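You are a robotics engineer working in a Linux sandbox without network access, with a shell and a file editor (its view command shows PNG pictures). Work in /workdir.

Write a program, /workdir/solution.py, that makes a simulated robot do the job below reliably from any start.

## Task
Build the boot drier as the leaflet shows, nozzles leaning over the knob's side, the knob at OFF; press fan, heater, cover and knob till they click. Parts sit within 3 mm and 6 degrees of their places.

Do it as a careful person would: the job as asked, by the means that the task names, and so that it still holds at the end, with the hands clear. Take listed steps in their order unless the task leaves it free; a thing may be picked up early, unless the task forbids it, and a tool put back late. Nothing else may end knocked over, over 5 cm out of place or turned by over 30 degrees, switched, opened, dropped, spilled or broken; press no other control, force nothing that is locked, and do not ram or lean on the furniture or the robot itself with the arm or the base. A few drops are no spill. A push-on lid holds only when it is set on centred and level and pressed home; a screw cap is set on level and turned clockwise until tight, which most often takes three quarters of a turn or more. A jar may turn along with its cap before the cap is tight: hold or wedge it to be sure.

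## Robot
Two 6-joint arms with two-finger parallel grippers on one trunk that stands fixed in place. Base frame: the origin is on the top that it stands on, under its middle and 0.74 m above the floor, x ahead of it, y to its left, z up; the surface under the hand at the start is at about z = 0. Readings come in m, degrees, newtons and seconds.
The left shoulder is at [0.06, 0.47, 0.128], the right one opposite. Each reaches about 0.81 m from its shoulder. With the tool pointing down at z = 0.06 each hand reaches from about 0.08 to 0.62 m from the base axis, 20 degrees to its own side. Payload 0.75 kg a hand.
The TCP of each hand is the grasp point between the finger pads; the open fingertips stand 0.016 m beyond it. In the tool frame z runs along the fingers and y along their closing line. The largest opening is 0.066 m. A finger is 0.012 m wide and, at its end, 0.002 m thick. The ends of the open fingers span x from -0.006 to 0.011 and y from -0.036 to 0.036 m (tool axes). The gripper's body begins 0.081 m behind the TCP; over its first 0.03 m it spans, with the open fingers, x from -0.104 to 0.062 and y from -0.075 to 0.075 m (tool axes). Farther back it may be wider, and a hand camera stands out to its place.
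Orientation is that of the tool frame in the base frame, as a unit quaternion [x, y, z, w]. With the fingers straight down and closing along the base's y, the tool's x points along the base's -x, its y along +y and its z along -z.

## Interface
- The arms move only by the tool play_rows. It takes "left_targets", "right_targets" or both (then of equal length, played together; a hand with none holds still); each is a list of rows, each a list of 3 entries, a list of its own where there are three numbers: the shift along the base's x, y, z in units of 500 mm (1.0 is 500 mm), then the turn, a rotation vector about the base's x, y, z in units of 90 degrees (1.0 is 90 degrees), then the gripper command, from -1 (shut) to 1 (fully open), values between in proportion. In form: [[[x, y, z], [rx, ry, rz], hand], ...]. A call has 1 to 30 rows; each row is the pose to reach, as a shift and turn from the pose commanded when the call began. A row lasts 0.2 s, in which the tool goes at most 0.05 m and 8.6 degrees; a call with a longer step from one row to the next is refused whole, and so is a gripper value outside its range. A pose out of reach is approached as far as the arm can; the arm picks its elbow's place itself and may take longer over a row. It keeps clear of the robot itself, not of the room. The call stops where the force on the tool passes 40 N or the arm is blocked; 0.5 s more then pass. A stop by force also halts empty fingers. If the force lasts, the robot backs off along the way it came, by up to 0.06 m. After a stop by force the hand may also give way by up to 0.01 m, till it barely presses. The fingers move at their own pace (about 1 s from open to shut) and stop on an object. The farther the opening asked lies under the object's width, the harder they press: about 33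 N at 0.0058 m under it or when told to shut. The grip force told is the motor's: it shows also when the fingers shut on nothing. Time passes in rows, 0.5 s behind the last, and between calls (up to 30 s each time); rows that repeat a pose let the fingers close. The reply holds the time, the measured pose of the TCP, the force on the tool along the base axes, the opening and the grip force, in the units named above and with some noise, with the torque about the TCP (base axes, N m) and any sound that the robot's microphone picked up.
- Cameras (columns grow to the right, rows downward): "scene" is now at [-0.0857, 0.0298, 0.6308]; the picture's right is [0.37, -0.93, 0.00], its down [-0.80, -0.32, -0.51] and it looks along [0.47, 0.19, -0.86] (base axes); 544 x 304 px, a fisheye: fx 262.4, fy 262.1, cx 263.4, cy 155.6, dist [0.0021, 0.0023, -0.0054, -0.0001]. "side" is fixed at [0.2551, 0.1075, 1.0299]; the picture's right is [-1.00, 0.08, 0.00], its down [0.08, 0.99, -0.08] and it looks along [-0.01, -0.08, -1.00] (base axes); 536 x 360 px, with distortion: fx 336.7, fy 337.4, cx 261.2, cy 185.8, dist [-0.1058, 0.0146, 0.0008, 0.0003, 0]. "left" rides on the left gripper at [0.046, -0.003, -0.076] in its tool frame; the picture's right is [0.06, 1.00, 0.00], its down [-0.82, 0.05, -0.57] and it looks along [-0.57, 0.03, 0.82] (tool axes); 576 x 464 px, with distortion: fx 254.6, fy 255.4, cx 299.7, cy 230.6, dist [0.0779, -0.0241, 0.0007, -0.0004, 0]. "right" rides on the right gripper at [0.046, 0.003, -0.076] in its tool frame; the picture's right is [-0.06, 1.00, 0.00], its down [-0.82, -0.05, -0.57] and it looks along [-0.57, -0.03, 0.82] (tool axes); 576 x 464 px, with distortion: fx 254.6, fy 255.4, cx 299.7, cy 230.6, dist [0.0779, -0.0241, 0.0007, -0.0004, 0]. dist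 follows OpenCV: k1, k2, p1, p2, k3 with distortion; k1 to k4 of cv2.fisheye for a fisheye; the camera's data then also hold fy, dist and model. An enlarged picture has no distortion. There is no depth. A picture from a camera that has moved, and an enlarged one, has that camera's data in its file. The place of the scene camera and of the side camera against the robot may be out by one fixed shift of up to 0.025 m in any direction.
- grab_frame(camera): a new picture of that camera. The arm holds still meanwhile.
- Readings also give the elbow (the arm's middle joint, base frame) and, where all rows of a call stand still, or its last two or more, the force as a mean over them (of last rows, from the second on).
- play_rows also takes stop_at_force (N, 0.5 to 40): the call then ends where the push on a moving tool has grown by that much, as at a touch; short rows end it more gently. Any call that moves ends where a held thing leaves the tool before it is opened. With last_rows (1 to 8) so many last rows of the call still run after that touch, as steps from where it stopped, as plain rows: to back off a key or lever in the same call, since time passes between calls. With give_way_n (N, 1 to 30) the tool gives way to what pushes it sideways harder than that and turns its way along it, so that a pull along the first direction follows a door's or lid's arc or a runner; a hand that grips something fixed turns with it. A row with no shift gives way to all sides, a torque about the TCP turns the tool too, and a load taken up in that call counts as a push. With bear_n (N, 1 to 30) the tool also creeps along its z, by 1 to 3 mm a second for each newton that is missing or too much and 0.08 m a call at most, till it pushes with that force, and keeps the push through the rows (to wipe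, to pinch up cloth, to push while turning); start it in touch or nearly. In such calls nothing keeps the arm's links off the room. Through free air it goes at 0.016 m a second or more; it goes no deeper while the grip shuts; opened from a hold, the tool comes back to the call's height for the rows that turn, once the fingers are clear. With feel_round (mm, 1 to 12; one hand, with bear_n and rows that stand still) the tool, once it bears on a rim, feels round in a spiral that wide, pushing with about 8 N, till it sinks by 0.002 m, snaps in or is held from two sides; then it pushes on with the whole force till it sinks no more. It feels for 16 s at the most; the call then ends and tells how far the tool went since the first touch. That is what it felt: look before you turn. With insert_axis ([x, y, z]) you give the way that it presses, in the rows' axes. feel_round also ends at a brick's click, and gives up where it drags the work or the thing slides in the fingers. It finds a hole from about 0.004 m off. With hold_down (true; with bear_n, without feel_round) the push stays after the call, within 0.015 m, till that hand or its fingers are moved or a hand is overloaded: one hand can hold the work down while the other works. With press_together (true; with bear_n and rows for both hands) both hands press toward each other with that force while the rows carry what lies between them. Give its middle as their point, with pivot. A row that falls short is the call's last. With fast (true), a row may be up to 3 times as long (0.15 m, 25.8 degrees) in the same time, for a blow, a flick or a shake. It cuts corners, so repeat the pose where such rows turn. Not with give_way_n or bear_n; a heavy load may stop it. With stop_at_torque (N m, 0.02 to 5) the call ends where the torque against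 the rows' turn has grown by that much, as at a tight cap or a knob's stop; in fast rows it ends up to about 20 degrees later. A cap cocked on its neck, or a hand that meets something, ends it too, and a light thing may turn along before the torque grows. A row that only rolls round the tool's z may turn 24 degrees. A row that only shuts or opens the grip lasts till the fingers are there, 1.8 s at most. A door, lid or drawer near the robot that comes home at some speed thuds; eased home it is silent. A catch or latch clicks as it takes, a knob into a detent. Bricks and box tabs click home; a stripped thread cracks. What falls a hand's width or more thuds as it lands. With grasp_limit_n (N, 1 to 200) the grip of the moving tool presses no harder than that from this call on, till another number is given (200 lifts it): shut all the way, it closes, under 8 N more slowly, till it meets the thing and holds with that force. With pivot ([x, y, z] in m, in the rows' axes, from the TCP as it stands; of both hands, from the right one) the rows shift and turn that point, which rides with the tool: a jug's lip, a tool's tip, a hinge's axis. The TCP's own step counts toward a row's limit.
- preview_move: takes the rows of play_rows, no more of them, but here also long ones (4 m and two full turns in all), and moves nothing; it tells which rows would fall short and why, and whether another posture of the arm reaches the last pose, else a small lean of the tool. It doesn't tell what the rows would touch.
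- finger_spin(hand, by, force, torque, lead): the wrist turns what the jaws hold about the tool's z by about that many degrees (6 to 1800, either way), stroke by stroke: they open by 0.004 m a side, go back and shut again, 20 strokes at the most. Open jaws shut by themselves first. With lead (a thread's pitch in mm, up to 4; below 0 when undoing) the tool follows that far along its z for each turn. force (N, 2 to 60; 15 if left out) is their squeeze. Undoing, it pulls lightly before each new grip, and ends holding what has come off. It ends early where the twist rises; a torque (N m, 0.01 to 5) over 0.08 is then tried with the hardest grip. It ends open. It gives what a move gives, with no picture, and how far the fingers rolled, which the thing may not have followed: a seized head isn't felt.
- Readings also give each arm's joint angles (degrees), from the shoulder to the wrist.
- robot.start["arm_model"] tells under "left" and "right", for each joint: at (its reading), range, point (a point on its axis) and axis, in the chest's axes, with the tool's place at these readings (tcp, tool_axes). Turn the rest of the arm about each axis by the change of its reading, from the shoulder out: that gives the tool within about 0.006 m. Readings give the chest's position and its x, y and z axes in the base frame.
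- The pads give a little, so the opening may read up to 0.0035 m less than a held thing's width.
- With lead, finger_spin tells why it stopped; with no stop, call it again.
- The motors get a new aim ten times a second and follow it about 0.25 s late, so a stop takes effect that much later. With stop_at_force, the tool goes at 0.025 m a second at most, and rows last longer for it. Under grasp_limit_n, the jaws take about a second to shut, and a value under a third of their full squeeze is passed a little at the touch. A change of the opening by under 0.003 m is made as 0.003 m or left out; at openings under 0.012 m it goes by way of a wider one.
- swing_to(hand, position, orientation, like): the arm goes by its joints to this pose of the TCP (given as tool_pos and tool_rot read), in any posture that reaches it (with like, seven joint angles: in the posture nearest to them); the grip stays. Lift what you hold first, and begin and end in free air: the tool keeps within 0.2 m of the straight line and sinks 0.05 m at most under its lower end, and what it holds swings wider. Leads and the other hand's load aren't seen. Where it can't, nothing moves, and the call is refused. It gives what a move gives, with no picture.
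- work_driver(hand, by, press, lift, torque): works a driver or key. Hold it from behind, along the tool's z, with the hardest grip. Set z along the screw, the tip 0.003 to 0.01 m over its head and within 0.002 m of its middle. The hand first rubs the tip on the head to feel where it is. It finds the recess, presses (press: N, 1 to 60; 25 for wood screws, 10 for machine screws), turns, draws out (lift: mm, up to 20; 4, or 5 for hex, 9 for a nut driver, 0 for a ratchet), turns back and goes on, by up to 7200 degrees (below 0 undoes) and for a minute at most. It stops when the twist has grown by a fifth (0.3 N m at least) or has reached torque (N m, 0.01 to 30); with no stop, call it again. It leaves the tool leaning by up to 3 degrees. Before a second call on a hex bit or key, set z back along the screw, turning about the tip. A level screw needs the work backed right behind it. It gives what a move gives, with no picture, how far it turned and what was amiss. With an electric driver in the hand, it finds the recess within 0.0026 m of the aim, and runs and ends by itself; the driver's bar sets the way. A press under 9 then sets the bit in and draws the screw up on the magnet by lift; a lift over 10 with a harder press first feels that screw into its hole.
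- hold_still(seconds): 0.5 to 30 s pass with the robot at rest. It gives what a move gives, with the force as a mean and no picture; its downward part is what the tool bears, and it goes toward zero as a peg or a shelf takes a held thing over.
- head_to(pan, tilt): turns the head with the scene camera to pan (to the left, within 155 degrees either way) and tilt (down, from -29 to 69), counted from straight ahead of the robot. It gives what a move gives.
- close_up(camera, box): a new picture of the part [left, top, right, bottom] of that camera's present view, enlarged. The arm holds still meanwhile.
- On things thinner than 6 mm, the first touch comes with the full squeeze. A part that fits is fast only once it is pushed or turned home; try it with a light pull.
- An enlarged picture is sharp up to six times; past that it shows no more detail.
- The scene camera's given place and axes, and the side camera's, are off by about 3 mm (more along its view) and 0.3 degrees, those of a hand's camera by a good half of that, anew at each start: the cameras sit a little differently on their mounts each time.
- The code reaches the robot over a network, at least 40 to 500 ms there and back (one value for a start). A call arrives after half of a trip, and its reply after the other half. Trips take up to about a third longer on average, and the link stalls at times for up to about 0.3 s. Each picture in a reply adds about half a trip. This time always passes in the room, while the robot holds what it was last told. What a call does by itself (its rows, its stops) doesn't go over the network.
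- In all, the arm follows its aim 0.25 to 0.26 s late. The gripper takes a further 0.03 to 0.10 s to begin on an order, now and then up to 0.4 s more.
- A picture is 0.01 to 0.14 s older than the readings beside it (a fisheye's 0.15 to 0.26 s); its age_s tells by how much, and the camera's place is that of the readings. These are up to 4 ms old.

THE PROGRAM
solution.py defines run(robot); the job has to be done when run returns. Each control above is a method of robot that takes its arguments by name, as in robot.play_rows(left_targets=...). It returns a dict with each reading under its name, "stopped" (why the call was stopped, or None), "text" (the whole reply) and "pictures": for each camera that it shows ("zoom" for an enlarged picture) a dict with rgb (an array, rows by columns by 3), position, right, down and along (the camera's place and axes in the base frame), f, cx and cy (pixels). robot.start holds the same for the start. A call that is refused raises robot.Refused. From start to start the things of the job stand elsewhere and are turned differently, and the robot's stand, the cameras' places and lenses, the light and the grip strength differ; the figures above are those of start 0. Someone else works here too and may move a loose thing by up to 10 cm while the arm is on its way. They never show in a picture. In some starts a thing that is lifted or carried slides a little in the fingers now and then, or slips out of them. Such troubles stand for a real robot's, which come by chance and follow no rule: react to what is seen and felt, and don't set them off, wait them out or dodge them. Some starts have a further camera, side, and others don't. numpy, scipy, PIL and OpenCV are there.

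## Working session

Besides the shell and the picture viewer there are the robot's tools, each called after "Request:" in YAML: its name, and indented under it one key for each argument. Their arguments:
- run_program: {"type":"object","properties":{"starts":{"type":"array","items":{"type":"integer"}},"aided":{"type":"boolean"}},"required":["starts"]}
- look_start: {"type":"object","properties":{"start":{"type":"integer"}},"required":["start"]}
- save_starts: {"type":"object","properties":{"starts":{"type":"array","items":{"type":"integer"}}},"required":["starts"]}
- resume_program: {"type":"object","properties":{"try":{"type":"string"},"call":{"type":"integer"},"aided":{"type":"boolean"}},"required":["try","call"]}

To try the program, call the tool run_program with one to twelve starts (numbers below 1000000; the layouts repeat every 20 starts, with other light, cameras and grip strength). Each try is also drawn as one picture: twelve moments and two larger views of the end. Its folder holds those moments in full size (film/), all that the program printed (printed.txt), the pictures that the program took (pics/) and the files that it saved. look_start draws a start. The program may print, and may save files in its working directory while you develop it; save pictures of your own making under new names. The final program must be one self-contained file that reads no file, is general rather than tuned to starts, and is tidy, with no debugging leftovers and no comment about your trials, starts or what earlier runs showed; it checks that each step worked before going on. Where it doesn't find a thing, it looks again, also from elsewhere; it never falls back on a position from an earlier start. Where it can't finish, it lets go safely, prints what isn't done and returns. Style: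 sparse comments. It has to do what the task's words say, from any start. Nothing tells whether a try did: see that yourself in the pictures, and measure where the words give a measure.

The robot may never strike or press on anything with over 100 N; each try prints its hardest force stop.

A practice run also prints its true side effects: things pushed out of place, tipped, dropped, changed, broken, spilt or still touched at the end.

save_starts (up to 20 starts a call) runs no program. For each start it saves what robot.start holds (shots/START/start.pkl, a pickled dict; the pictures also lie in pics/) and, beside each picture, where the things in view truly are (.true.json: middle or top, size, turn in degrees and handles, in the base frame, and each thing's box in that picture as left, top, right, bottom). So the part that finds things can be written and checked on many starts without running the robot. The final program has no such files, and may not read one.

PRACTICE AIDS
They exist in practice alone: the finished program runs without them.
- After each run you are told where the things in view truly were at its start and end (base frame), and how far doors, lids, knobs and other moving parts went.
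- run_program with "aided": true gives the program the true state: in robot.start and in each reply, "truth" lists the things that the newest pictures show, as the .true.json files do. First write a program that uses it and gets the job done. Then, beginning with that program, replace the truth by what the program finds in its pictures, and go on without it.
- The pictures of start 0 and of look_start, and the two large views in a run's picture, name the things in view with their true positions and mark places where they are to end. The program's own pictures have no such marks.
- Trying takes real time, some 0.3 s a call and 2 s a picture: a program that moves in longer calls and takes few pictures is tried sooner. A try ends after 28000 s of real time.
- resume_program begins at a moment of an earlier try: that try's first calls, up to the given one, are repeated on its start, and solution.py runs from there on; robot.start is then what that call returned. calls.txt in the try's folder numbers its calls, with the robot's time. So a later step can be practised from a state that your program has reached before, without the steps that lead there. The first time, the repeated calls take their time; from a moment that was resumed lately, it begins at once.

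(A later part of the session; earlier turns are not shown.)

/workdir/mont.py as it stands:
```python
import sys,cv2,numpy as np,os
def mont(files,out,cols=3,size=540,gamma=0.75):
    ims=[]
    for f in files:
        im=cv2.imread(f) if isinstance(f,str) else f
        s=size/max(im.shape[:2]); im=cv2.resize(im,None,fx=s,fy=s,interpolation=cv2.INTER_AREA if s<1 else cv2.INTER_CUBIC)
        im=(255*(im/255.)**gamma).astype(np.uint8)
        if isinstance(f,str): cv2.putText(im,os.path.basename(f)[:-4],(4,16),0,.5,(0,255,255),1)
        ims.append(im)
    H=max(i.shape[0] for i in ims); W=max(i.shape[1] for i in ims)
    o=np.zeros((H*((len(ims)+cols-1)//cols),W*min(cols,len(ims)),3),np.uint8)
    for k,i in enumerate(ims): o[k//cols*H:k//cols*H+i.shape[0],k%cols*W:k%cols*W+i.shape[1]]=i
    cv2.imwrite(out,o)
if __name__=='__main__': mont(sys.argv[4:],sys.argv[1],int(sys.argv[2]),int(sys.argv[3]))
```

View /workdir/v/a.png

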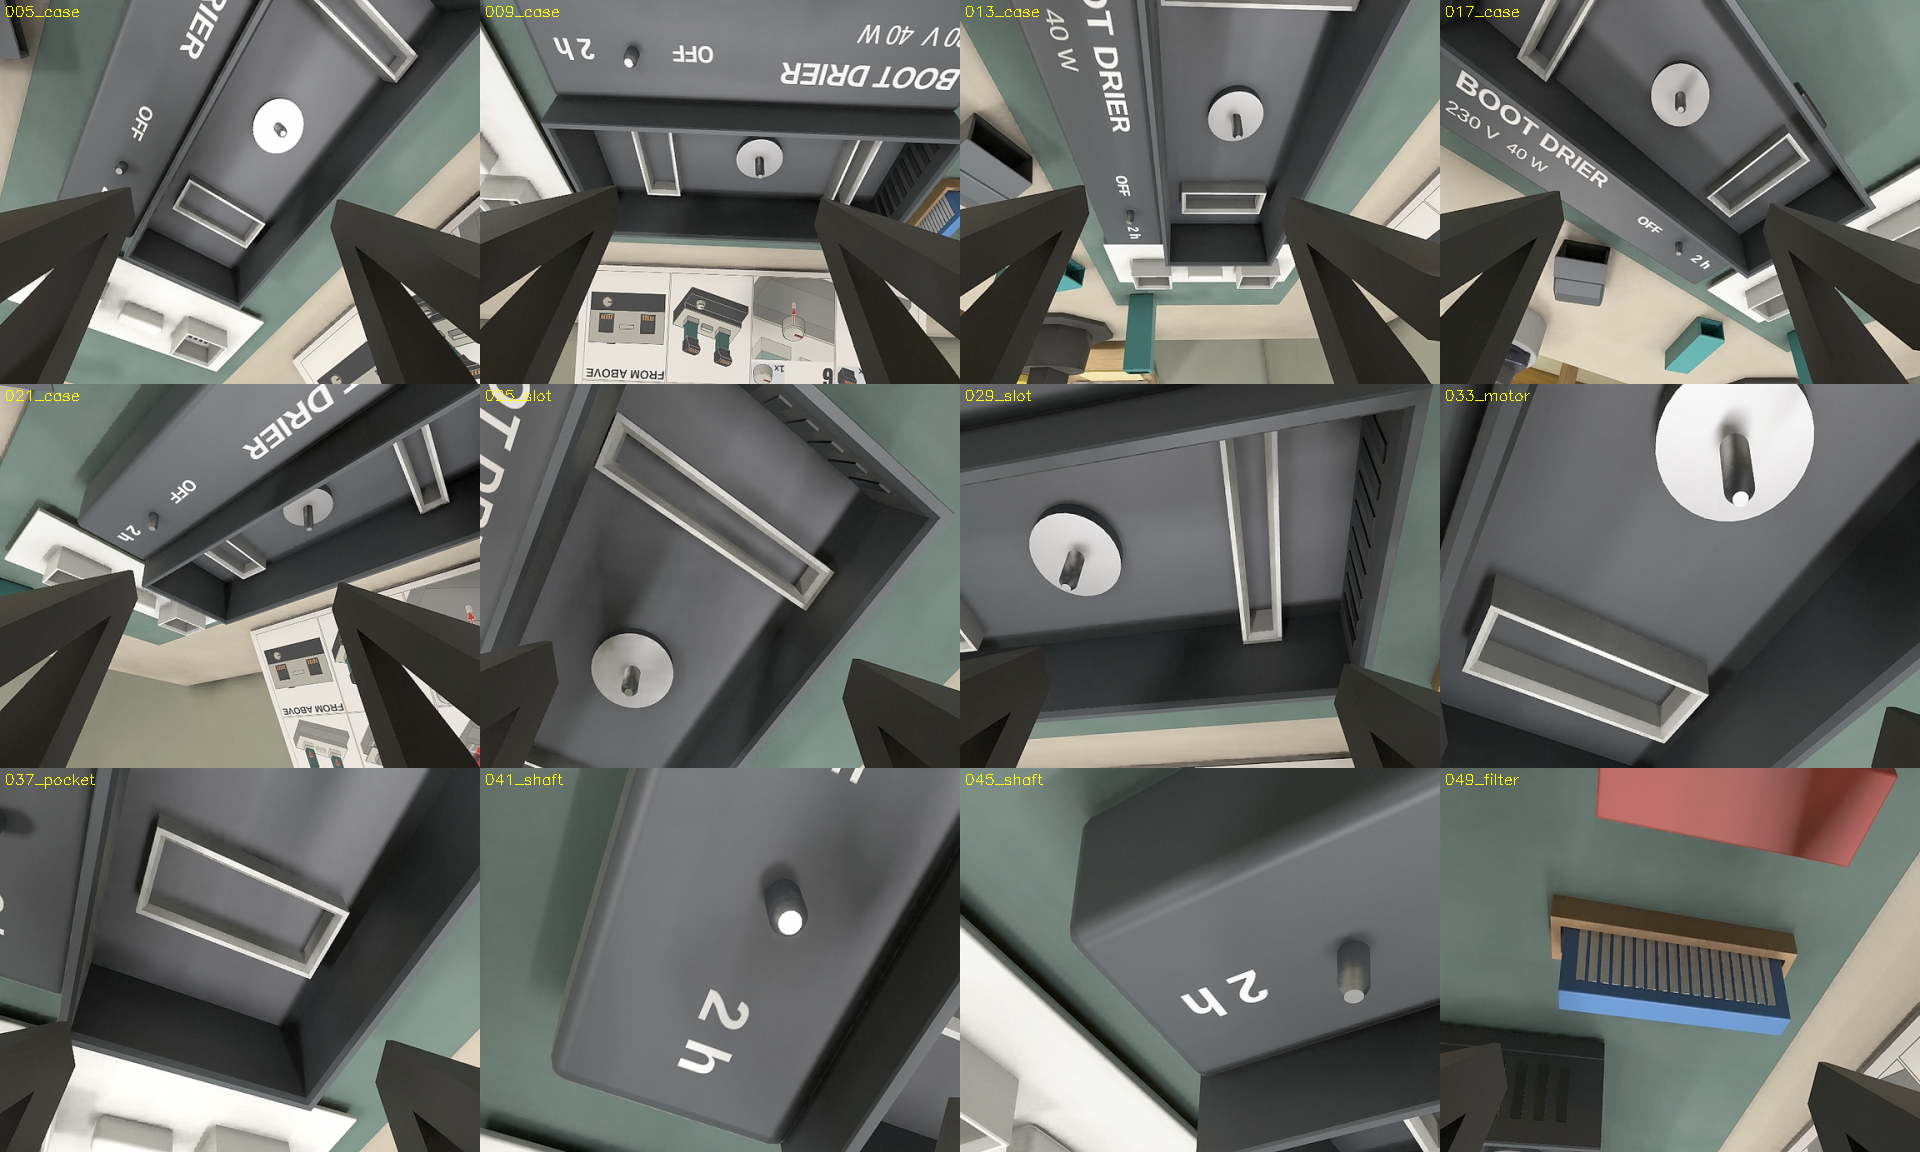

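View /workdir/v/b.png

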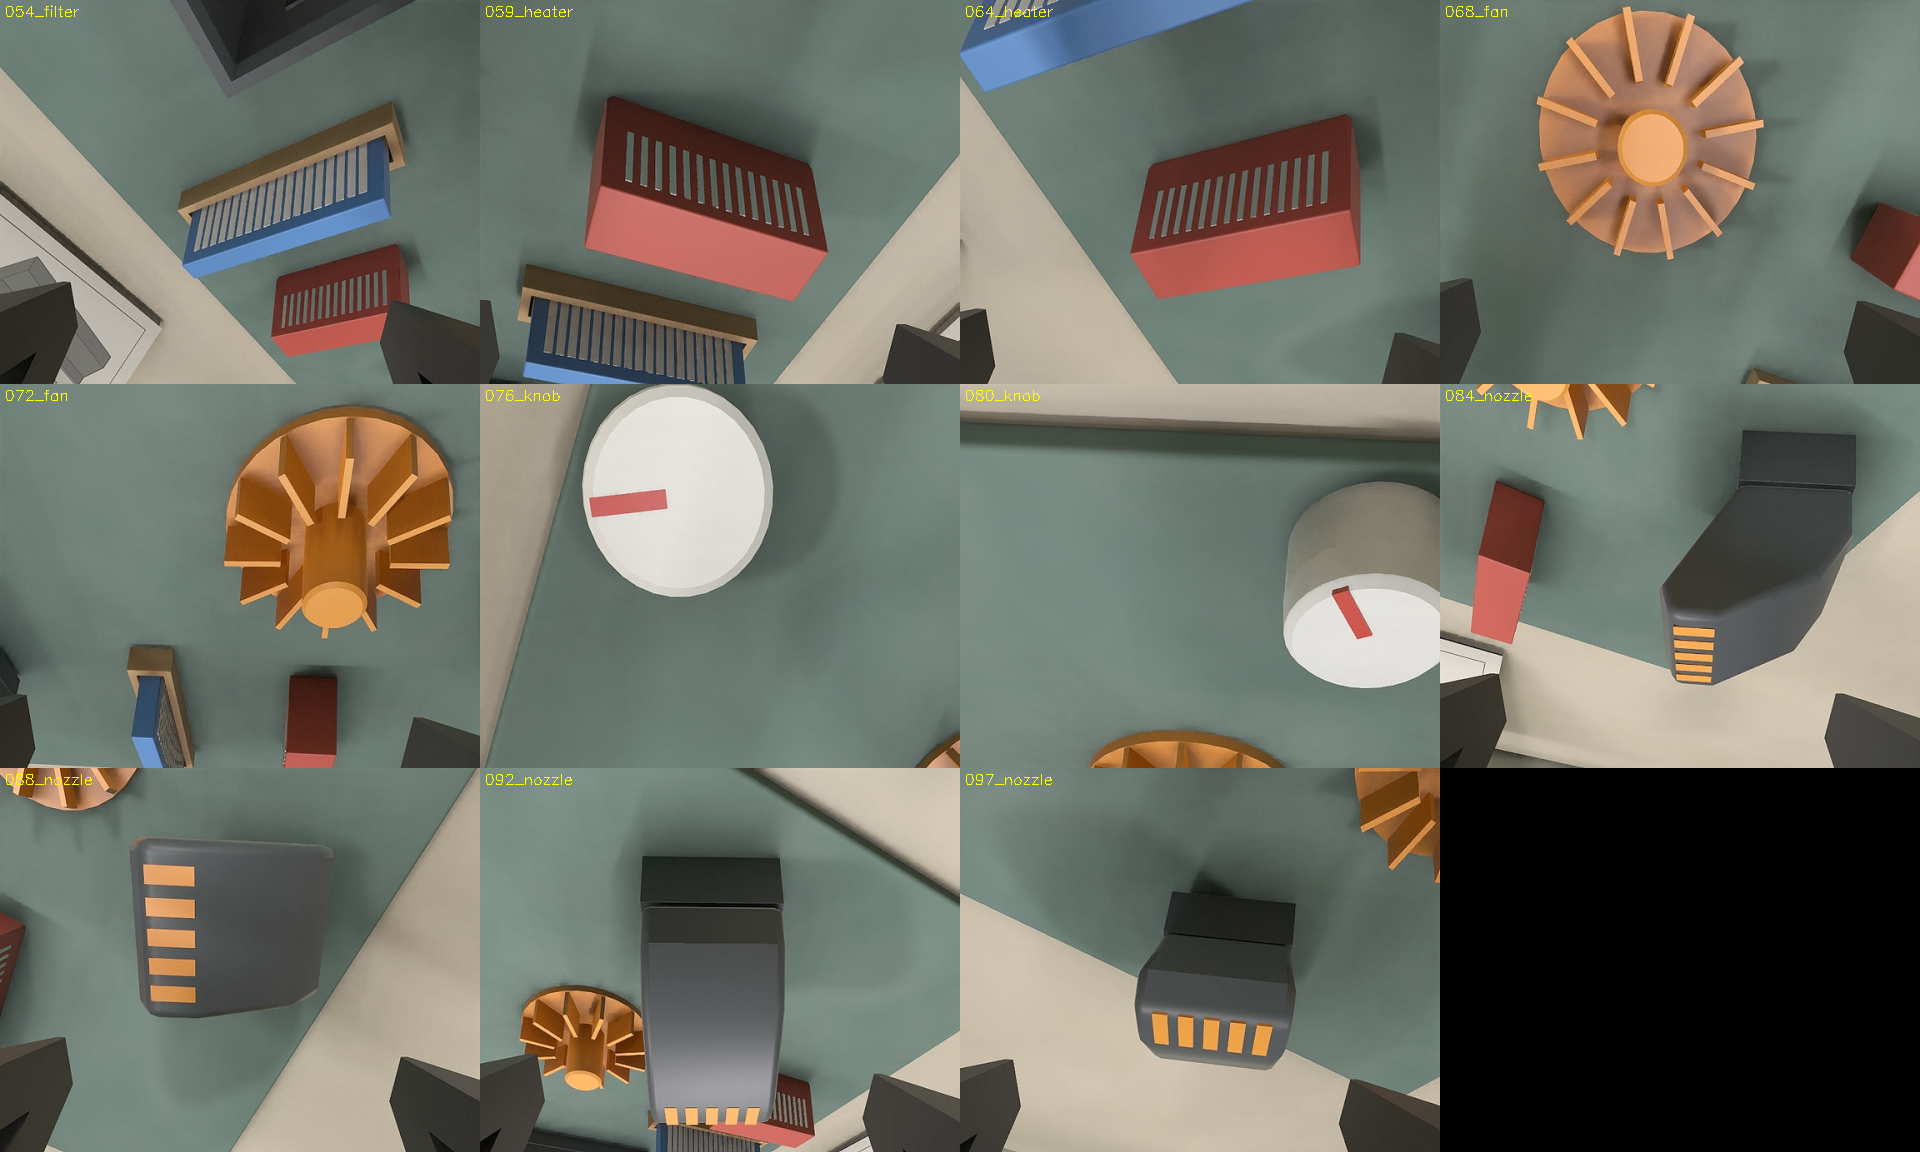

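View /workdir/v/c.png

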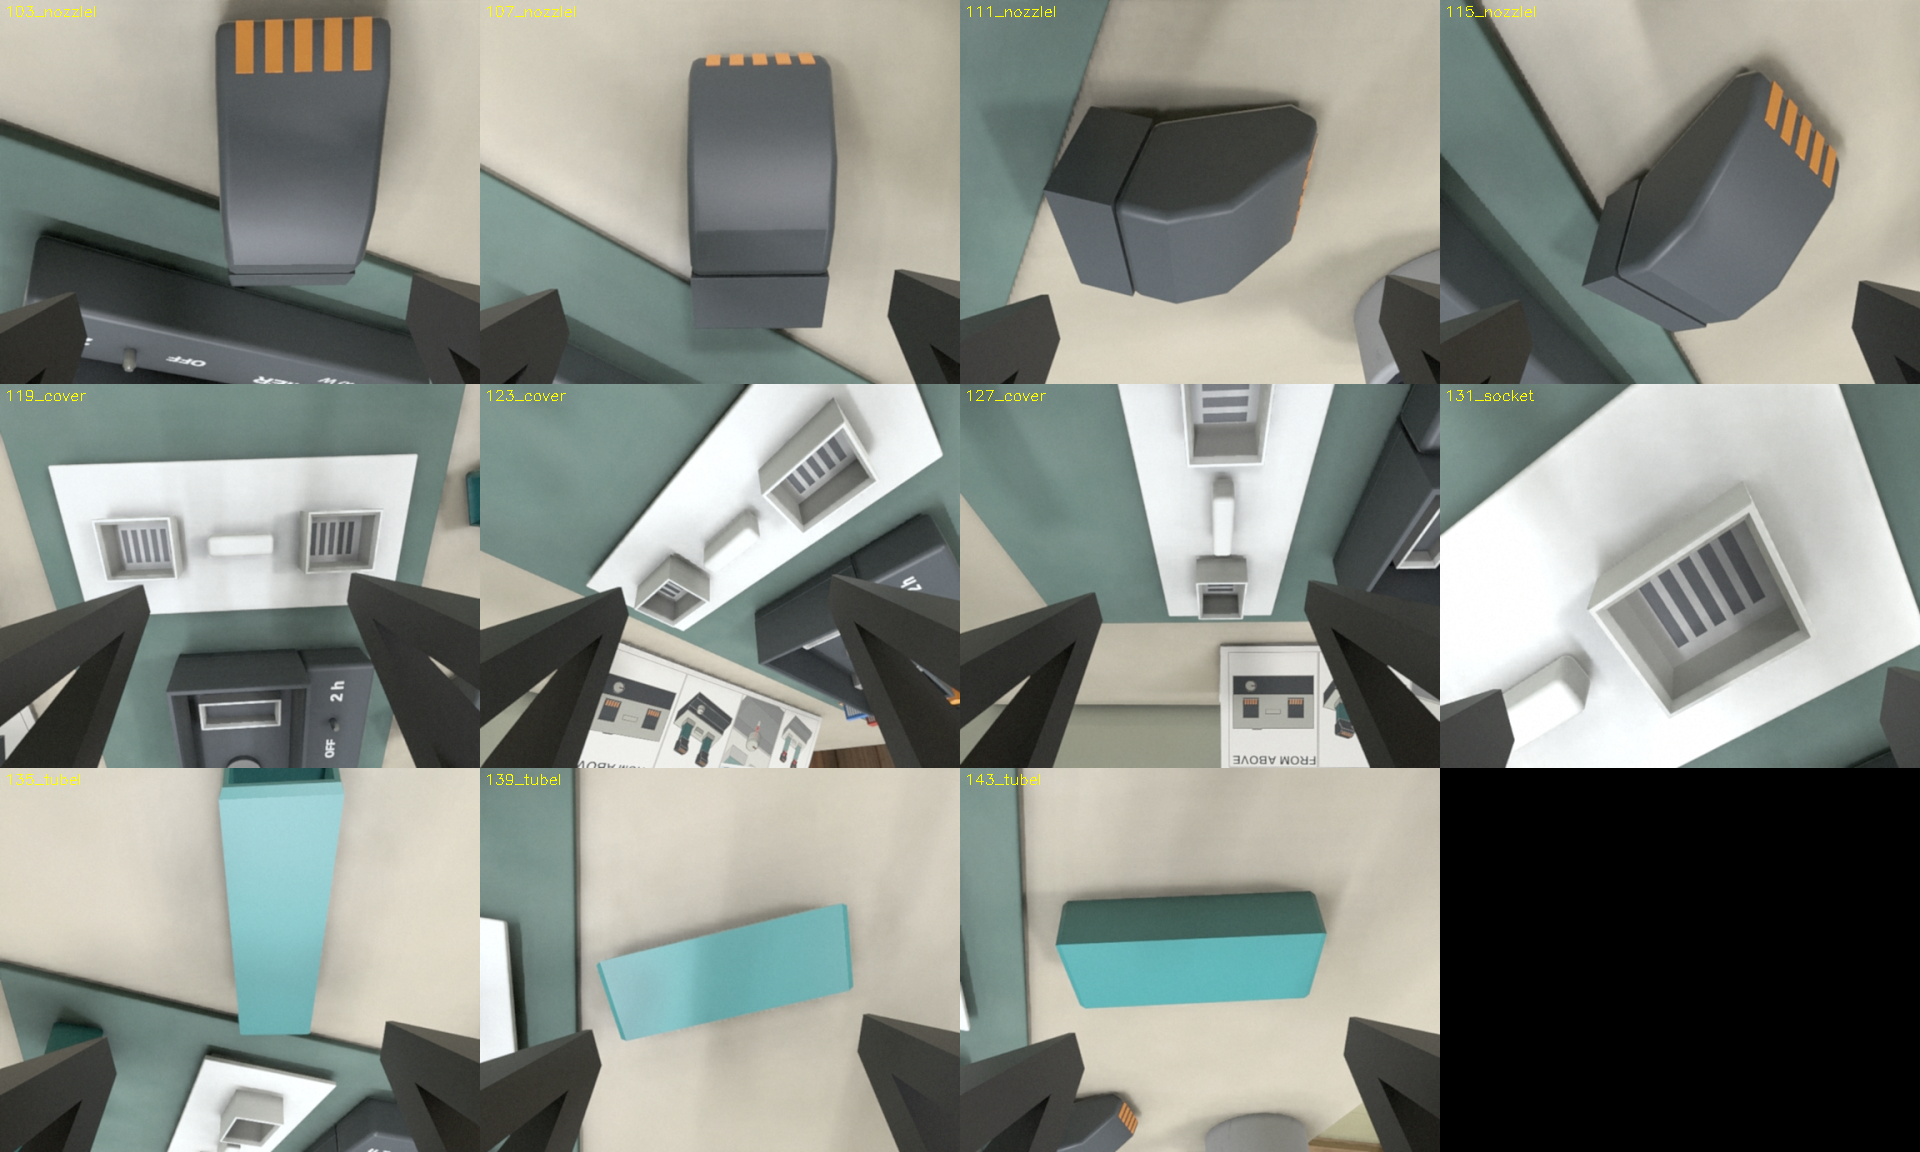

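```bash
mkdir -p /workdir/src; cd /workdir; cat > src/a_geom.py <<'EOF'
import cv2
import numpy as np
from scipy.spatial.transform import Rotation

MM = 0.001
EYE = np.eye(4)
norm = np.linalg.norm


# ---------------------------------------------------------------- geometry

def turn(vector):
    return cv2.Rodrigues(np.radians(np.array(vector, float)))[0]


def rx(a):
    c, s = np.cos(np.radians(a)), np.sin(np.radians(a))
    return np.array([[1, 0, 0], [0, c, -s], [0, s, c]])


def ry(a):
    c, s = np.cos(np.radians(a)), np.sin(np.radians(a))
    return np.array([[c, 0, s], [0, 1, 0], [-s, 0, c]])


def rz(a):
    c, s = np.cos(np.radians(a)), np.sin(np.radians(a))
    return np.array([[c, -s, 0], [s, c, 0], [0, 0, 1]])


def pose(R=np.eye(3), p=(0, 0, 0)):
    T = np.eye(4)
    T[:3, :3], T[:3, 3] = R, p
    return T


def at(x, y, z, R=np.eye(3)):
    return pose(R, np.array([x, y, z]) * MM)


def inv(T):
    return pose(T[:3, :3].T, -T[:3, :3].T @ T[:3, 3])


def apply(T, points):
    return points @ T[:3, :3].T + T[:3, 3]


def rotvec(R):
    return Rotation.from_matrix(R[:3, :3]).as_rotvec(degrees=True)


def unit(v):
    return v / np.maximum(norm(v, axis=-1, keepdims=True), 1e-12)


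def shifted(T, d):
    return pose(T[:3, :3], T[:3, 3] + d)


def delta(A, B):
    """Shift (m) and turn (degrees) that take pose A to pose B."""
    return np.r_[B[:3, 3] - A[:3, 3], rotvec(B[:3, :3] @ A[:3, :3].T)]


def moved(T, d):
    return pose(turn(d[3:]) @ T[:3, :3], T[:3, 3] + d[:3])


def tilt_of(T):
    return np.degrees(np.arccos(np.clip(T[2, 2], -1, 1)))


def yaw_of(T):
    return np.degrees(np.arctan2(T[1, 0] - T[0, 1], T[0, 0] + T[1, 1]))
EOF
cat > src/b_shape.py <<'EOF'


# ---------------------------------------------------------------- shapes

PAINT = {name: np.log(np.array(rgb, float) + 8) for name, rgb in dict(
    dark=(72, 73, 77), black=(30, 29, 27), white=(225, 225, 220), grey=(195, 195, 188),
    steel=(120, 120, 118), vent=(95, 95, 100), orange=(235, 145, 70), red=(195, 70, 62),
    blue=(85, 130, 200), teal=(55, 150, 145), wood=(170, 130, 85), board=(75, 100, 88),
    table=(175, 165, 145)).items()}


def rect(w, d, z, x=0, y=0):
    return np.array([[x - w / 2, y - d / 2, z], [x + w / 2, y - d / 2, z],
                     [x + w / 2, y + d / 2, z], [x - w / 2, y + d / 2, z]], float)


def ring(r, z, x=0, y=0, n=24):
    a = np.arange(n) * 2 * np.pi / n
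    return np.c_[x + r * np.cos(a), y + r * np.sin(a), np.full(n, z)]


class Shape:
    """A surface of flat faces, given in mm, with the edges that show in a picture."""

    def __init__(self):
        self.faces, self.edges = [], []

    def face(self, points, paint):
        p = points * MM
        normal = unit(np.cross(p - p[0], np.roll(p, -1, 0) - p[0]).sum(0))
        self.faces += [(p[[0, k, k + 1]], normal, PAINT[paint]) for k in range(1, len(p) - 1)]
        return [(a, b, normal) for a, b in zip(p, np.roll(p, -1, 0))]

    def loft(self, paint, *rings, caps=True, soft=False):
        sides = []
        for low, high in zip(rings, rings[1:]):
            for k in range(len(low)):
                sides += self.face(np.array([low[k - 1], low[k], high[k], high[k - 1]]), paint)
        if caps:
            sides += self.face(rings[0][::-1], paint) + self.face(rings[-1], paint)
        seen = {}
        for a, b, normal in sides:
            other = seen.pop((b.tobytes(), a.tobytes()), None)
            if other is None:
                seen[a.tobytes(), b.tobytes()] = normal
            else:
                self.edges.append((a, b, normal, other, not soft and normal @ other < 0.95))
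        return self

    def mark(self, paint, points):
        self.edges += [(a, b, n, n, True) for a, b, n in self.face(points, paint)]
        return self

    def done(self):
        self.tris, self.normals, self.paints = map(np.array, zip(*self.faces))
        self.a, self.b, self.left, self.right, self.sharp = map(np.array, zip(*self.edges))
        self.corners = np.unique(self.tris.reshape(-1, 3), axis=0)
        self.middle = (self.corners.min(0) + self.corners.max(0)) / 2
        self.radius = norm(self.corners - self.middle, axis=1).max()
        return self
EOF
cat > src/d_vision.py <<'EOF'


# ---------------------------------------------------------------- fitting shapes to pictures

OPPONENT = np.array([[1 / 3, 1 / 3, 1 / 3], [1, -1, 0], [0.5, 0.5, -1]], np.float32)


class View:
    """An undistorted picture and the pose of its camera."""

    def __init__(self, picture, camera):
        self.rgb = picture['rgb']
        self.f, self.c = picture['f'], np.array([picture['cx'], picture['cy']])
        self.size = np.array(self.rgb.shape[1::-1])
        self.camera = camera
        self.blurred = {}

    def smooth(self, sigma):
        if sigma not in self.blurred:
            self.blurred[sigma] = cv2.GaussianBlur(self.rgb.astype(np.float32), (0, 0), sigma)
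        return self.blurred[sigma]

    def local(self, points):
        return (points - self.camera[:3, 3]) @ self.camera[:3, :3]

    def project(self, points):
        p = self.local(points)
        return self.f * p[..., :2] / np.maximum(p[..., 2:], 1e-3) + self.c

    def rays(self, uv):
        return np.concatenate([(uv - self.c) / self.f, np.ones_like(uv[..., :1])], -1)

    def on_level(self, uv, z):
        d = self.rays(np.asarray(uv, float)) @ self.camera[:3, :3].T
        return self.camera[:3, 3] + d * (z - self.camera[2, 3]) / d[..., 2:]

    def inside(self, uv, margin=3):
        return ((uv > margin) & (uv < self.size - 1 - margin)).all(-1)

    def sample(self, uv, sigma):
        return cv2.remap(self.smooth(sigma), uv.astype(np.float32), None, cv2.INTER_LINEAR,
                         borderMode=cv2.BORDER_REPLICATE)

    def cast(self, scene, uv):
        """Depth, expected log colour and index in the scene of what these pixels show."""
        rays = self.rays(uv).astype(np.float32)
        nearness = np.zeros(len(uv), np.float32)
        colour = np.tile(PAINT['table'], (len(uv), 1))
        owner = np.full(len(uv), -1)
        for index, (shape, T) in enumerate(scene):
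            centre = self.local(apply(T, shape.middle))
            close = np.flatnonzero(norm(np.cross(unit(rays), centre), axis=1) < shape.radius)
            if not len(close):
                continue
            normals = shape.normals @ T[:3, :3].T
            tris = self.local(apply(T, shape.tris))
            sides = np.cross(tris[:, [1, 2, 0]], tris[:, [2, 0, 1]])
            volume = (sides[:, 0] * tris[:, 0]).sum(1)
            front = np.flatnonzero(volume < -1e-13)
            if not len(front):
                continue
            sides = (sides[front] / volume[front, None, None]).astype(np.float32)
            u, v, w = (rays[close] @ sides[:, k].T for k in range(3))
            hits = np.where(np.minimum(np.minimum(u, v), w) >= 0, u + v + w, 0)
            first = hits.argmax(1)
            near = hits[np.arange(len(close)), first]
            won = near > nearness[close]
            rows, face = close[won], front[first[won]]
            shade = np.log(0.5 + 0.5 * np.clip(normals[face, 2], -0.3, 1))
            nearness[rows], owner[rows] = near[won], index
            colour[rows] = shape.paints[face] + shade[:, None]
        return 1 / np.maximum(nearness, 1e-3), colour, owner


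class Outline:
    """Points on the edges of a shape that a view should show, with the expected colour step."""

    def __init__(self, view, shape, T, others=(), count=500, reach=1.5, margin=3):
        eye = apply(inv(T), view.camera[:3, 3])
        left = ((eye - shape.a) * shape.left).sum(1) > 0
        right = ((eye - shape.a) * shape.right).sum(1) > 0
        edge = np.flatnonzero((left != right) | (left & shape.sharp))
        span = shape.b[edge] - shape.a[edge]
        sight = (shape.a[edge] + shape.b[edge]) / 2 - eye
        length = norm(np.cross(span, unit(sight)), axis=1) / np.maximum(norm(sight, axis=1), 0.04)
        ends = np.cumsum(length * view.f)
        marks = np.arange(0.5, ends[-1], max(2.5, ends[-1] / (8 * count)))
        k = np.searchsorted(ends, marks)
        along = 1 - (ends[k] - marks) / (length[k] * view.f)
        points = shape.a[edge[k]] + along[:, None] * span[k]
        world = apply(T, points)
        keep = np.flatnonzero(view.inside(view.project(world), margin) & (view.local(world)[:, 2] > 0.02))
        keep = keep[::max(1, len(keep) // (2 * count))]
        self.view, self.edge, self.along = view, edge[k[keep]], along[keep]
        self.points, self.tangents = points[keep], unit(span[k[keep]])
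        scene = [(shape, T), *others]
        world = apply(T, self.points + 0.1 * MM * (shape.left + shape.right)[self.edge])
        depth = view.cast(scene, view.project(world))[0]
        self.keep(depth > view.local(world)[:, 2] - 1.0 * MM)
        uv, normal = self.project(T)
        _, colour, owner = view.cast(scene, np.r_[uv + reach * normal, uv - reach * normal])
        n = len(uv)
        self.step = ((colour[:n] - colour[n:]) @ OPPONENT.T).astype(np.float32)
        self.trust = (self.step ** 2).sum(1) / ((self.step ** 2).sum(1) + 0.12)
        own = (owner[:n] == 0) | (owner[n:] == 0)
        self.keep(own & ((owner[:n] != owner[n:]) | (self.trust > 1e-3) | (shape.left != shape.right).any(1)[self.edge]
                         & (np.abs(shape.left @ T[2, :3]) < 0.5)[self.edge] & (np.abs(shape.right @ T[2, :3]) < 0.5)[self.edge]))

    def keep(self, mask):
        for name, value in vars(self).items():
            if isinstance(value, np.ndarray):
                setattr(self, name, value[mask])

    def project(self, T):
        uv = self.view.project(apply(T, self.points))
        t = unit(self.view.project(apply(T, self.points + 0.1 * MM * self.tangents)) - uv)
        return uv, np.c_[t[:, 1], -t[:, 0]]

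    def rate(self, step):
        """How well seen colour steps (points x places x 3) agree with the expected ones, 0 to 1."""
        size = np.sqrt((step * step).sum(-1)) + 1e-6
        cos = np.einsum('nsk,nk->ns', step, unit(self.step)) / size
        trust = self.trust[:, None]
        strength = size * size / (size * size + (0.05 + 0.12 * norm(self.step, axis=1)[:, None]) ** 2)
        return strength * ((1 - trust) * 0.7 + trust * np.maximum(cos, 0) ** 2)

    def match(self, T, window):
        """The likeliest edge across each point: its offset in pixels and its weight."""
        uv, normal = self.project(T)
        sigma, stride = (1.0, 1.0) if window < 8 else (2.0, 2.0)
        half = int(2 * window / stride) + 4
        offsets = np.arange(-half, half + 1) * stride
        line = uv[:, None] + offsets[:, None] * normal[:, None]
        side = 1.5 * sigma * np.c_[-normal[:, 1], normal[:, 0]][:, None]
        a, b = self.view.sample(line + side, sigma), self.view.sample(line - side, sigma)
        profile = (a + b + self.view.sample(line, sigma)) / 3
        slope = norm(profile[:, 2:] - profile[:, :-2], axis=2)
        before, peak, after = slope[:, :-2], slope[:, 1:-1], slope[:, 2:]
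        logs = np.log(profile + 8) @ OPPONENT.T
        skew = norm(a - b, axis=2)[:, 2:-2] / (1.5 * peak + 1)
        rate = self.rate(logs[:, 4:] - logs[:, :-4]) / (1 + (2 * skew) ** 2)
        rate *= (peak >= before) & (peak > after) & self.view.inside(line[:, 2:-2], 2)
        best = (rate * np.exp(-0.5 * (offsets[2:-2] / window) ** 2)).argmax(1)
        rows = np.arange(len(uv))
        before, peak, after = before[rows, best], peak[rows, best], after[rows, best]
        fine = np.clip(0.5 * (after - before) / np.maximum(2 * peak - before - after, 1e-6), -1, 1)
        return offsets[2:-2][best] + fine * stride, rate[rows, best]

    def jacobian(self, T):
        """Pixels across each edge per shift (m) and turn (degrees) of the shape."""
        world = apply(T, self.points)
        p, normal = self.view.local(world), self.project(T)[1]
        g = np.c_[normal, -(normal * p[:, :2]).sum(1) / p[:, 2]] * self.view.f / p[:, 2:]
        g = g @ self.view.camera[:3, :3].T
        return np.c_[g, np.radians(np.cross(world - T[:3, 3], g))]

    def scan(self, T, radius, stride):
        """The mean rating of the outline for each shift of it in the picture."""
        uv, normal = self.project(T)
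        steps = np.arange(-int(radius / stride), int(radius / stride) + 1) * stride
        shifts = np.stack(np.meshgrid(steps, steps), -1).reshape(-1, 2)
        places, reach = uv[:, None] + shifts, (0.8 * stride + 0.5) * normal[:, None]
        sigma = max(1.0, round(0.5 * stride))
        a, b = self.view.sample(places + reach, sigma), self.view.sample(places - reach, sigma)
        rate = self.rate(np.log((a + 8) / (b + 8)) @ OPPONENT.T)
        return shifts, (rate * self.trust[:, None]).sum(0) / (self.trust.sum() + 1)


def weights(shift, turn_by):
    """The information of a pose known to so many mm and degrees (numbers or triples)."""
    return np.diag(1 / np.r_[np.ones(3) * shift * MM, np.ones(3) * turn_by] ** 2)


class Fit:
    """A shape's pose refined from a guess, held by a prior (pose and information)."""

    def __init__(self, views, shape, T, others=(), prior=None, windows=(8, 5, 3, 2, 1.5), count=400):
        mean, known = prior or (T, weights(30, 30))
        self.T, self.score, self.seen, self.information = T, 0.0, 0, known
        for k, window in enumerate(windows):
            if k % 2 == 0:
                outlines = [Outline(view, shape, T, others, count) for view in views]
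                outlines = [o for o in outlines if len(o.points) > 5]
                if not outlines:
                    return
            offset, rate = map(np.concatenate, zip(*(o.match(T, window) for o in outlines)))
            J = np.concatenate([o.jacobian(T) for o in outlines])
            trust = np.concatenate([o.trust for o in outlines])
            share = min(1, 60 / len(J)) / max(0.5, window / 3) ** 2
            pull, d = delta(T, mean), np.zeros(6)
            for width in (1.5, 1, 0.7, 0.5, 0.4):
                w = share * rate * (0.25 + trust) / (1 + ((offset - J @ d) / (width * window)) ** 2) ** 2
                H = J.T @ (J * w[:, None])
                d = np.linalg.solve(H + known, J.T @ (w * offset) + known @ pull)
            T = moved(T, d)
        good = rate * np.exp(-0.5 * ((offset - J @ d) / max(1.0, 0.5 * window)) ** 2)
        self.T, self.information, self.outlines = T, H + known, outlines
        self.seen, self.score = len(J), (good * trust).sum() / (trust.sum() + 1)


def search(views, shape, guesses, others, prior, radius, keep=3):
    """Slides each guess over the first view by up to radius (m) and refines the best places."""
    view, found = views[0], []
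    for T in guesses:
        depth = max(view.local(apply(T, shape.middle))[2], 0.08)
        pixels = radius * view.f / depth
        stride = max(2.0, pixels / 14)
        outline = Outline(view, shape, T, others, 110, stride)
        if len(outline.points) < 10:
            continue
        depth = np.median(view.local(apply(T, outline.points))[:, 2])
        shifts, score = outline.scan(T, pixels, stride)
        for _ in range(keep):
            k = score.argmax()
            aside = view.camera[:3, :2] @ shifts[k] * depth / view.f
            found.append((score[k], shifted(T, aside), stride))
            score[norm(shifts - shifts[k], axis=1) < 2.5 * stride] = 0
    found.sort(key=lambda f: -f[0])
    fits = [Fit(views, shape, T, others, prior, (2 * stride, 1.4 * stride, stride, 3), 150)
            for _, T, stride in found[:keep]]
    best = max(fits, key=lambda f: f.score).T if fits else guesses[0]
    return Fit(views, shape, best, others, prior, (4, 3, 2, 1.5))
EOF
cat > pm.py <<'EOF'
# parametric models for measuring
exec(open('/workdir/src/a_geom.py').read()); exec(open('/workdir/src/b_shape.py').read()); exec(open('/workdir/src/d_vision.py').read())
import pickle,time
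from types import SimpleNamespace as NS
from mont import mont
def frame(s,paint,x,w,d,t,z0,z1,lead=0,lz=2,y=0):
    s.loft(paint,rect(w,d,z0-1,x,y),rect(w,d,z0,x,y)+0,rect(w,d,z1,x,y),rect(w-2*t,d-2*t,z1,x,y),rect(w-2*t-2*lead,d-2*t-2*lead,z1-lz,x,y),rect(w-2*t-2*lead,d-2*t-2*lead,z0,x,y),rect(w-2*t-2*lead,d-2*t-2*lead,z0-1,x,y),caps=False)
def case(p):
    s=Shape()
    s.loft('dark',rect(216,92,0),rect(216,92,p.h),rect(216-2*p.t,92-2*p.t,p.h),rect(216-2*p.t,92-2*p.t,p.fl))
    s.loft('dark',*[rect(216-i,p.cd-i,z,0,-46-p.cd/2) for i,z in[(0,0),(0,p.ch-2),(1.2,p.ch-.6),(4,p.ch)]],soft=True)
    frame(s,'grey',p.sx,p.sw,p.sd,p.st,p.fl,p.sh,p.lead,p.lz)
    frame(s,'grey',p.px,p.pw,p.pd,p.st,p.fl,p.ph,p.lead,p.lz)
    s.loft('steel',ring(p.mr,p.fl,p.mx),ring(p.mr,p.mh,p.mx),caps=False); s.mark('white',ring(p.mr,p.mh,p.mx))
    s.loft('steel',ring(p.r,p.mh,p.mx,n=12),ring(p.r,p.fh-2,p.mx,n=12),ring(p.r2,p.fh,p.mx,n=12),soft=True); s.mark('white',ring(p.r2,p.fh+.02,p.mx,n=12))
    s.loft('steel',ring(p.r,p.ch,p.kx,p.ky,n=12),ring(p.r,p.kh-2,p.kx,p.ky,n=12),ring(p.r2,p.kh,p.kx,p.ky,n=12),soft=True); s.mark('white',ring(p.r2,p.kh+.02,p.kx,p.ky,n=12))
    return s.done()
def stripes(s,paint,x,n,pitch,w,z0,z1):
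    for sg in(1,-1):
        for k in range(n):
            y=(k-(n-1)/2)*pitch
            s.mark(paint,np.array([[x,y-w/2,z0],[x,y+w/2,z0],[x,y+w/2,z1],[x,y-w/2,z1]])*[sg,sg,1])
def heater(p):
    s=Shape().loft('red',rect(18-2*p.c,56-2*p.c,0),rect(18,56,p.cz),rect(18,56,p.h))
    stripes(s,'white',p.x,13,p.pitch,p.w,p.z0,p.z1); return s.done()
def filt(p):
    s=Shape().loft('blue',rect(p.t-2,70,0),rect(p.t,72,2),rect(p.t,72,p.h))
    stripes(s,'grey',p.x,16,p.pitch,p.w,p.z0,p.z1); return s.done()
def fan(p):
    s=Shape().loft('orange',ring(p.r,0,n=36),ring(p.r,p.t,n=36))
    s.loft('orange',ring(p.hr,p.t),ring(p.hr,p.h-p.cz),ring(p.hr-p.c,p.h))
    for k in range(12):
        s.loft('orange',*[rect(p.r1-p.r0,p.bt,z,(p.r0+p.r1)/2)@rz(30*k).T for z in(p.t,p.bh)])
    return s.done()
def knob(p):
    s=Shape().loft('white',ring(15,0,n=32),ring(15,p.h-p.cz,n=32),ring(15-p.c,p.h,n=32))
    s.mark('red',rect(p.x1-p.x0,p.w,p.h+.3,-(p.x0+p.x1)/2)); return s.done()
def tube(p):
    o=[rect(36-2*p.c,28-2*p.c,0),rect(36,28,p.cz),rect(36,28,110-p.cz),rect(36-2*p.c,28-2*p.c,110),rect(36-2*p.t,28-2*p.t,110),rect(36-2*p.t,28-2*p.t,0)]
    return Shape().loft('teal',*o,o[0],caps=False).done()
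def cover(p):
    s=Shape().loft('white',rect(216,92,0),rect(216,92,p.t))
    for x in(-p.x,p.x):
        frame(s,'grey',x,p.w,p.d,p.st,p.t,p.h,p.lead,p.lz)
        for k in range(5): s.mark('vent',rect(p.vw,p.vd,p.vz,x+(k-2)*p.vp))
    s.loft('white',*[rect(p.hw-i,p.hd-i,z) for i,z in[(0,p.t),(0,p.hh-2),(1.2,p.hh-.6),(4,p.hh)]],soft=True)
    return s.done()
def nozzle(p):
    s=Shape().loft('dark',rect(p.w,p.d,0),rect(p.w,p.d,p.h))
    prof=np.array([[-p.d/2+p.y0,p.h],[p.d/2-p.y0,p.h],[p.ya,p.za],[p.yb,p.zb],[p.yc,p.zc],[p.yd,p.zd],[p.ye,p.ze],[p.yf,p.zf]])
    mid=prof.mean(0)
    t=unit(np.roll(prof,-1,0)-prof); n=np.c_[-t[:,1],t[:,0]]; m=n+np.roll(n,1,0); m=m/(1+(n*np.roll(n,1,0)).sum(1))[:,None]
    s.loft('dark',*[np.c_[np.full(len(prof),x),prof+m*i] for x,i in[(-p.bw/2,p.b),(-p.bw/2+.3*p.b,.3*p.b),(-p.bw/2+p.b,0),(p.bw/2-p.b,0),(p.bw/2-.3*p.b,.3*p.b),(p.bw/2,p.b)]],soft=True)
    for k in range(5):
        q=rect(p.sw,p.s1-p.s0,0,(k-2)*p.sp,(p.s0+p.s1)/2); q[:,2]=[p.sz0,p.sz0,p.sz1,p.sz1]; s.mark('orange',q)
    return s.done()
P=dict(
 case=dict(h=55,t=3,fl=3,cd=52,ch=30,sx=-72,sw=15,sd=79,st=2,sh=15,lead=.5,lz=3,px=62,pw=25,pd=63,ph=15,mr=16,mx=-8,mh=10,r=3,r2=2,fh=26,kx=62,ky=-72,kh=40),
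 heater=dict(c=1,cz=2,h=34,x=9.2,pitch=3.7,w=1.6,z0=14,z1=30),
 filt=dict(t=7.5,h=35,x=4,pitch=4,w=2.4,z0=5,z1=31),
 fan=dict(r=28,t=2.5,hr=8,h=29,c=1,cz=1,r0=13,r1=29,bt=1.6,bh=15),
 knob=dict(h=18,c=1.5,cz=1.5,x0=2,x1=13.5,w=3),
 tube=dict(c=1,cz=2.5,t=2.5),
 cover=dict(t=3,x=60,w=43,d=35,st=2,h=23,lead=.5,lz=3,vw=3,vd=22,vp=6,vz=3.2,hw=36,hd=12,hh=19),
 nozzle=dict(w=43,d=35,h=18,y0=0.5,ya=17.5,za=32,yb=6,zb=50,yc=-20,zc=66,yd=-33,zd=68,ye=-38,ze=63,yf=-37,zf=55,bw=42,b=2,sw=4,sp=7,s0=-34,s1=-22,sz0=68.3,sz1=67))
B=dict(case=case,heater=heater,filt=filt,fan=fan,knob=knob,tube=tube,cover=cover,nozzle=nozzle)
import os,json
if os.path.exists('/workdir/P.json'):
    for k,v in json.load(open('/workdir/P.json')).items(): P[k].update({a:b for a,b in v.items() if a in P[k]})
def camof(p): return pose(np.c_[p['right'],p['down'],p['along']],p['position'])
def ortho(T):
    u,_,v=np.linalg.svd(T[:3,:3]); return pose(u@v,T[:3,3])
def draw(view,shape,T,others=(),s=2,img=None,col=None):
    im=cv2.resize(view.rgb[:,:,::-1],None,fx=s,fy=s,interpolation=cv2.INTER_CUBIC) if img is None else img
    o=Outline(view,shape,T,others,700)
    if len(o.points)<2: return im
    uv,n=o.project(T); off,rate=o.match(T,2)
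    for p,of,r in zip(uv,off,rate):
        cv2.circle(im,tuple(np.round(((p+.5)*s-.5)*8).astype(int).tolist()),int(6*s),col or((0,255,0) if abs(of)<1.2 and r>.25 else (255,0,255)),-1,cv2.LINE_AA,3)
    return im
EOF
cat > m1.py <<'EOF'
from pm import *
L=pickle.load(open('runs/004_start10/log.pkl','rb'))
board=(Shape().loft('board',rect(700,270,0),rect(700,270,6)).done(),at(340,25,0,rz(-90)))
T0=dict(case=at(344.5,25,6,rz(-90)),filt=at(410,190,6,rz(-90)),heater=at(410,250,6,rz(-90)),fan=at(314,249,6,rz(-179)),knob=at(223,286,6,rz(27)),
 nozzle=at(339,326,6,rz(27))@at(0,10.5,0),cover=at(340,-165,13),tube=at(132,-203,14,rz(-69)@rx(90))@at(0,0,-55))
tags=dict(case='case slot motor pocket shaft',filt='filter',heater='heater',fan='fan',knob='knob',nozzle='nozzle',cover='cover socket',tube='tubel')
import sys
out={}
for name in sys.argv[1:]:
    sh=B[name](NS(**P[name])); ims=[]; res=[]
    for k,r in enumerate(L):
        if r.get('tag') in tags[name].split():
            p=r['pictures']['zoom']; v=View(p,ortho(camof(p))); t=time.time()
            G=[T0[name]@pose(rz(a)) for a in(-4,0,4)]
            if name=='tube': G+=[at(132,-203,14,rz(-69+a)@ry(90)@rz(90))@at(0,0,-55) for a in(-4,0,4)]
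            f=search([v],sh,G,[board],None,.025,5)
            print(name,k+1,round(f.score,2),f.seen,np.round(delta(T0[name],f.T)*[1e3,1e3,1e3,1,1,1],1),round(time.time()-t,2))
            ims.append(draw(v,sh,f.T,[board])); res.append((p,f.T,k))
    pickle.dump(res,open(f'v/views_{name}.pkl','wb')); out[name]=ims
mont(sum(out.values(),[]),'v/a.png',4,480)
EOF
python3 m1.py case
```

```text
case 5 0.39 639 [-10.9   8.1  -3.8   1.7   3.4   0.4] 0.11
case 9 0.42 771 [-12.4  20.1   4.    1.6   4.2   1.7] 0.1
case 13 0.37 1119 [-8.   2.4 -2.8  0.3  4.1  0.6] 0.12
case 17 0.36 775 [-12.6   4.9   6.4  -0.9   8.4  -0.5] 0.1
case 21 0.5 539 [  0.7  26.5 -10.5   2.1   3.7   3.2] 0.09
case 25 0.36 1244 [-7.8  7.4  7.1 -4.2  5.2  1.5] 0.13
case 29 0.34 1253 [-0.1 15.7  0.1  1.6  1.9  2.6] 0.17
case 33 0.33 509 [-1.9  6.8 -4.6 -1.1  3.6  2.4] 0.09
case 37 0.5 931 [-6.9 10.5 -3.1  0.8  4.1  0.4] 0.14
case 41 0.4 289 [ -8.6  -3.6 -19.3   0.5  12.9   0.2] 0.07
case 45 0.52 279 [ 16.2  22.3 -23.1   2.5   4.4   3.5] 0.07
```

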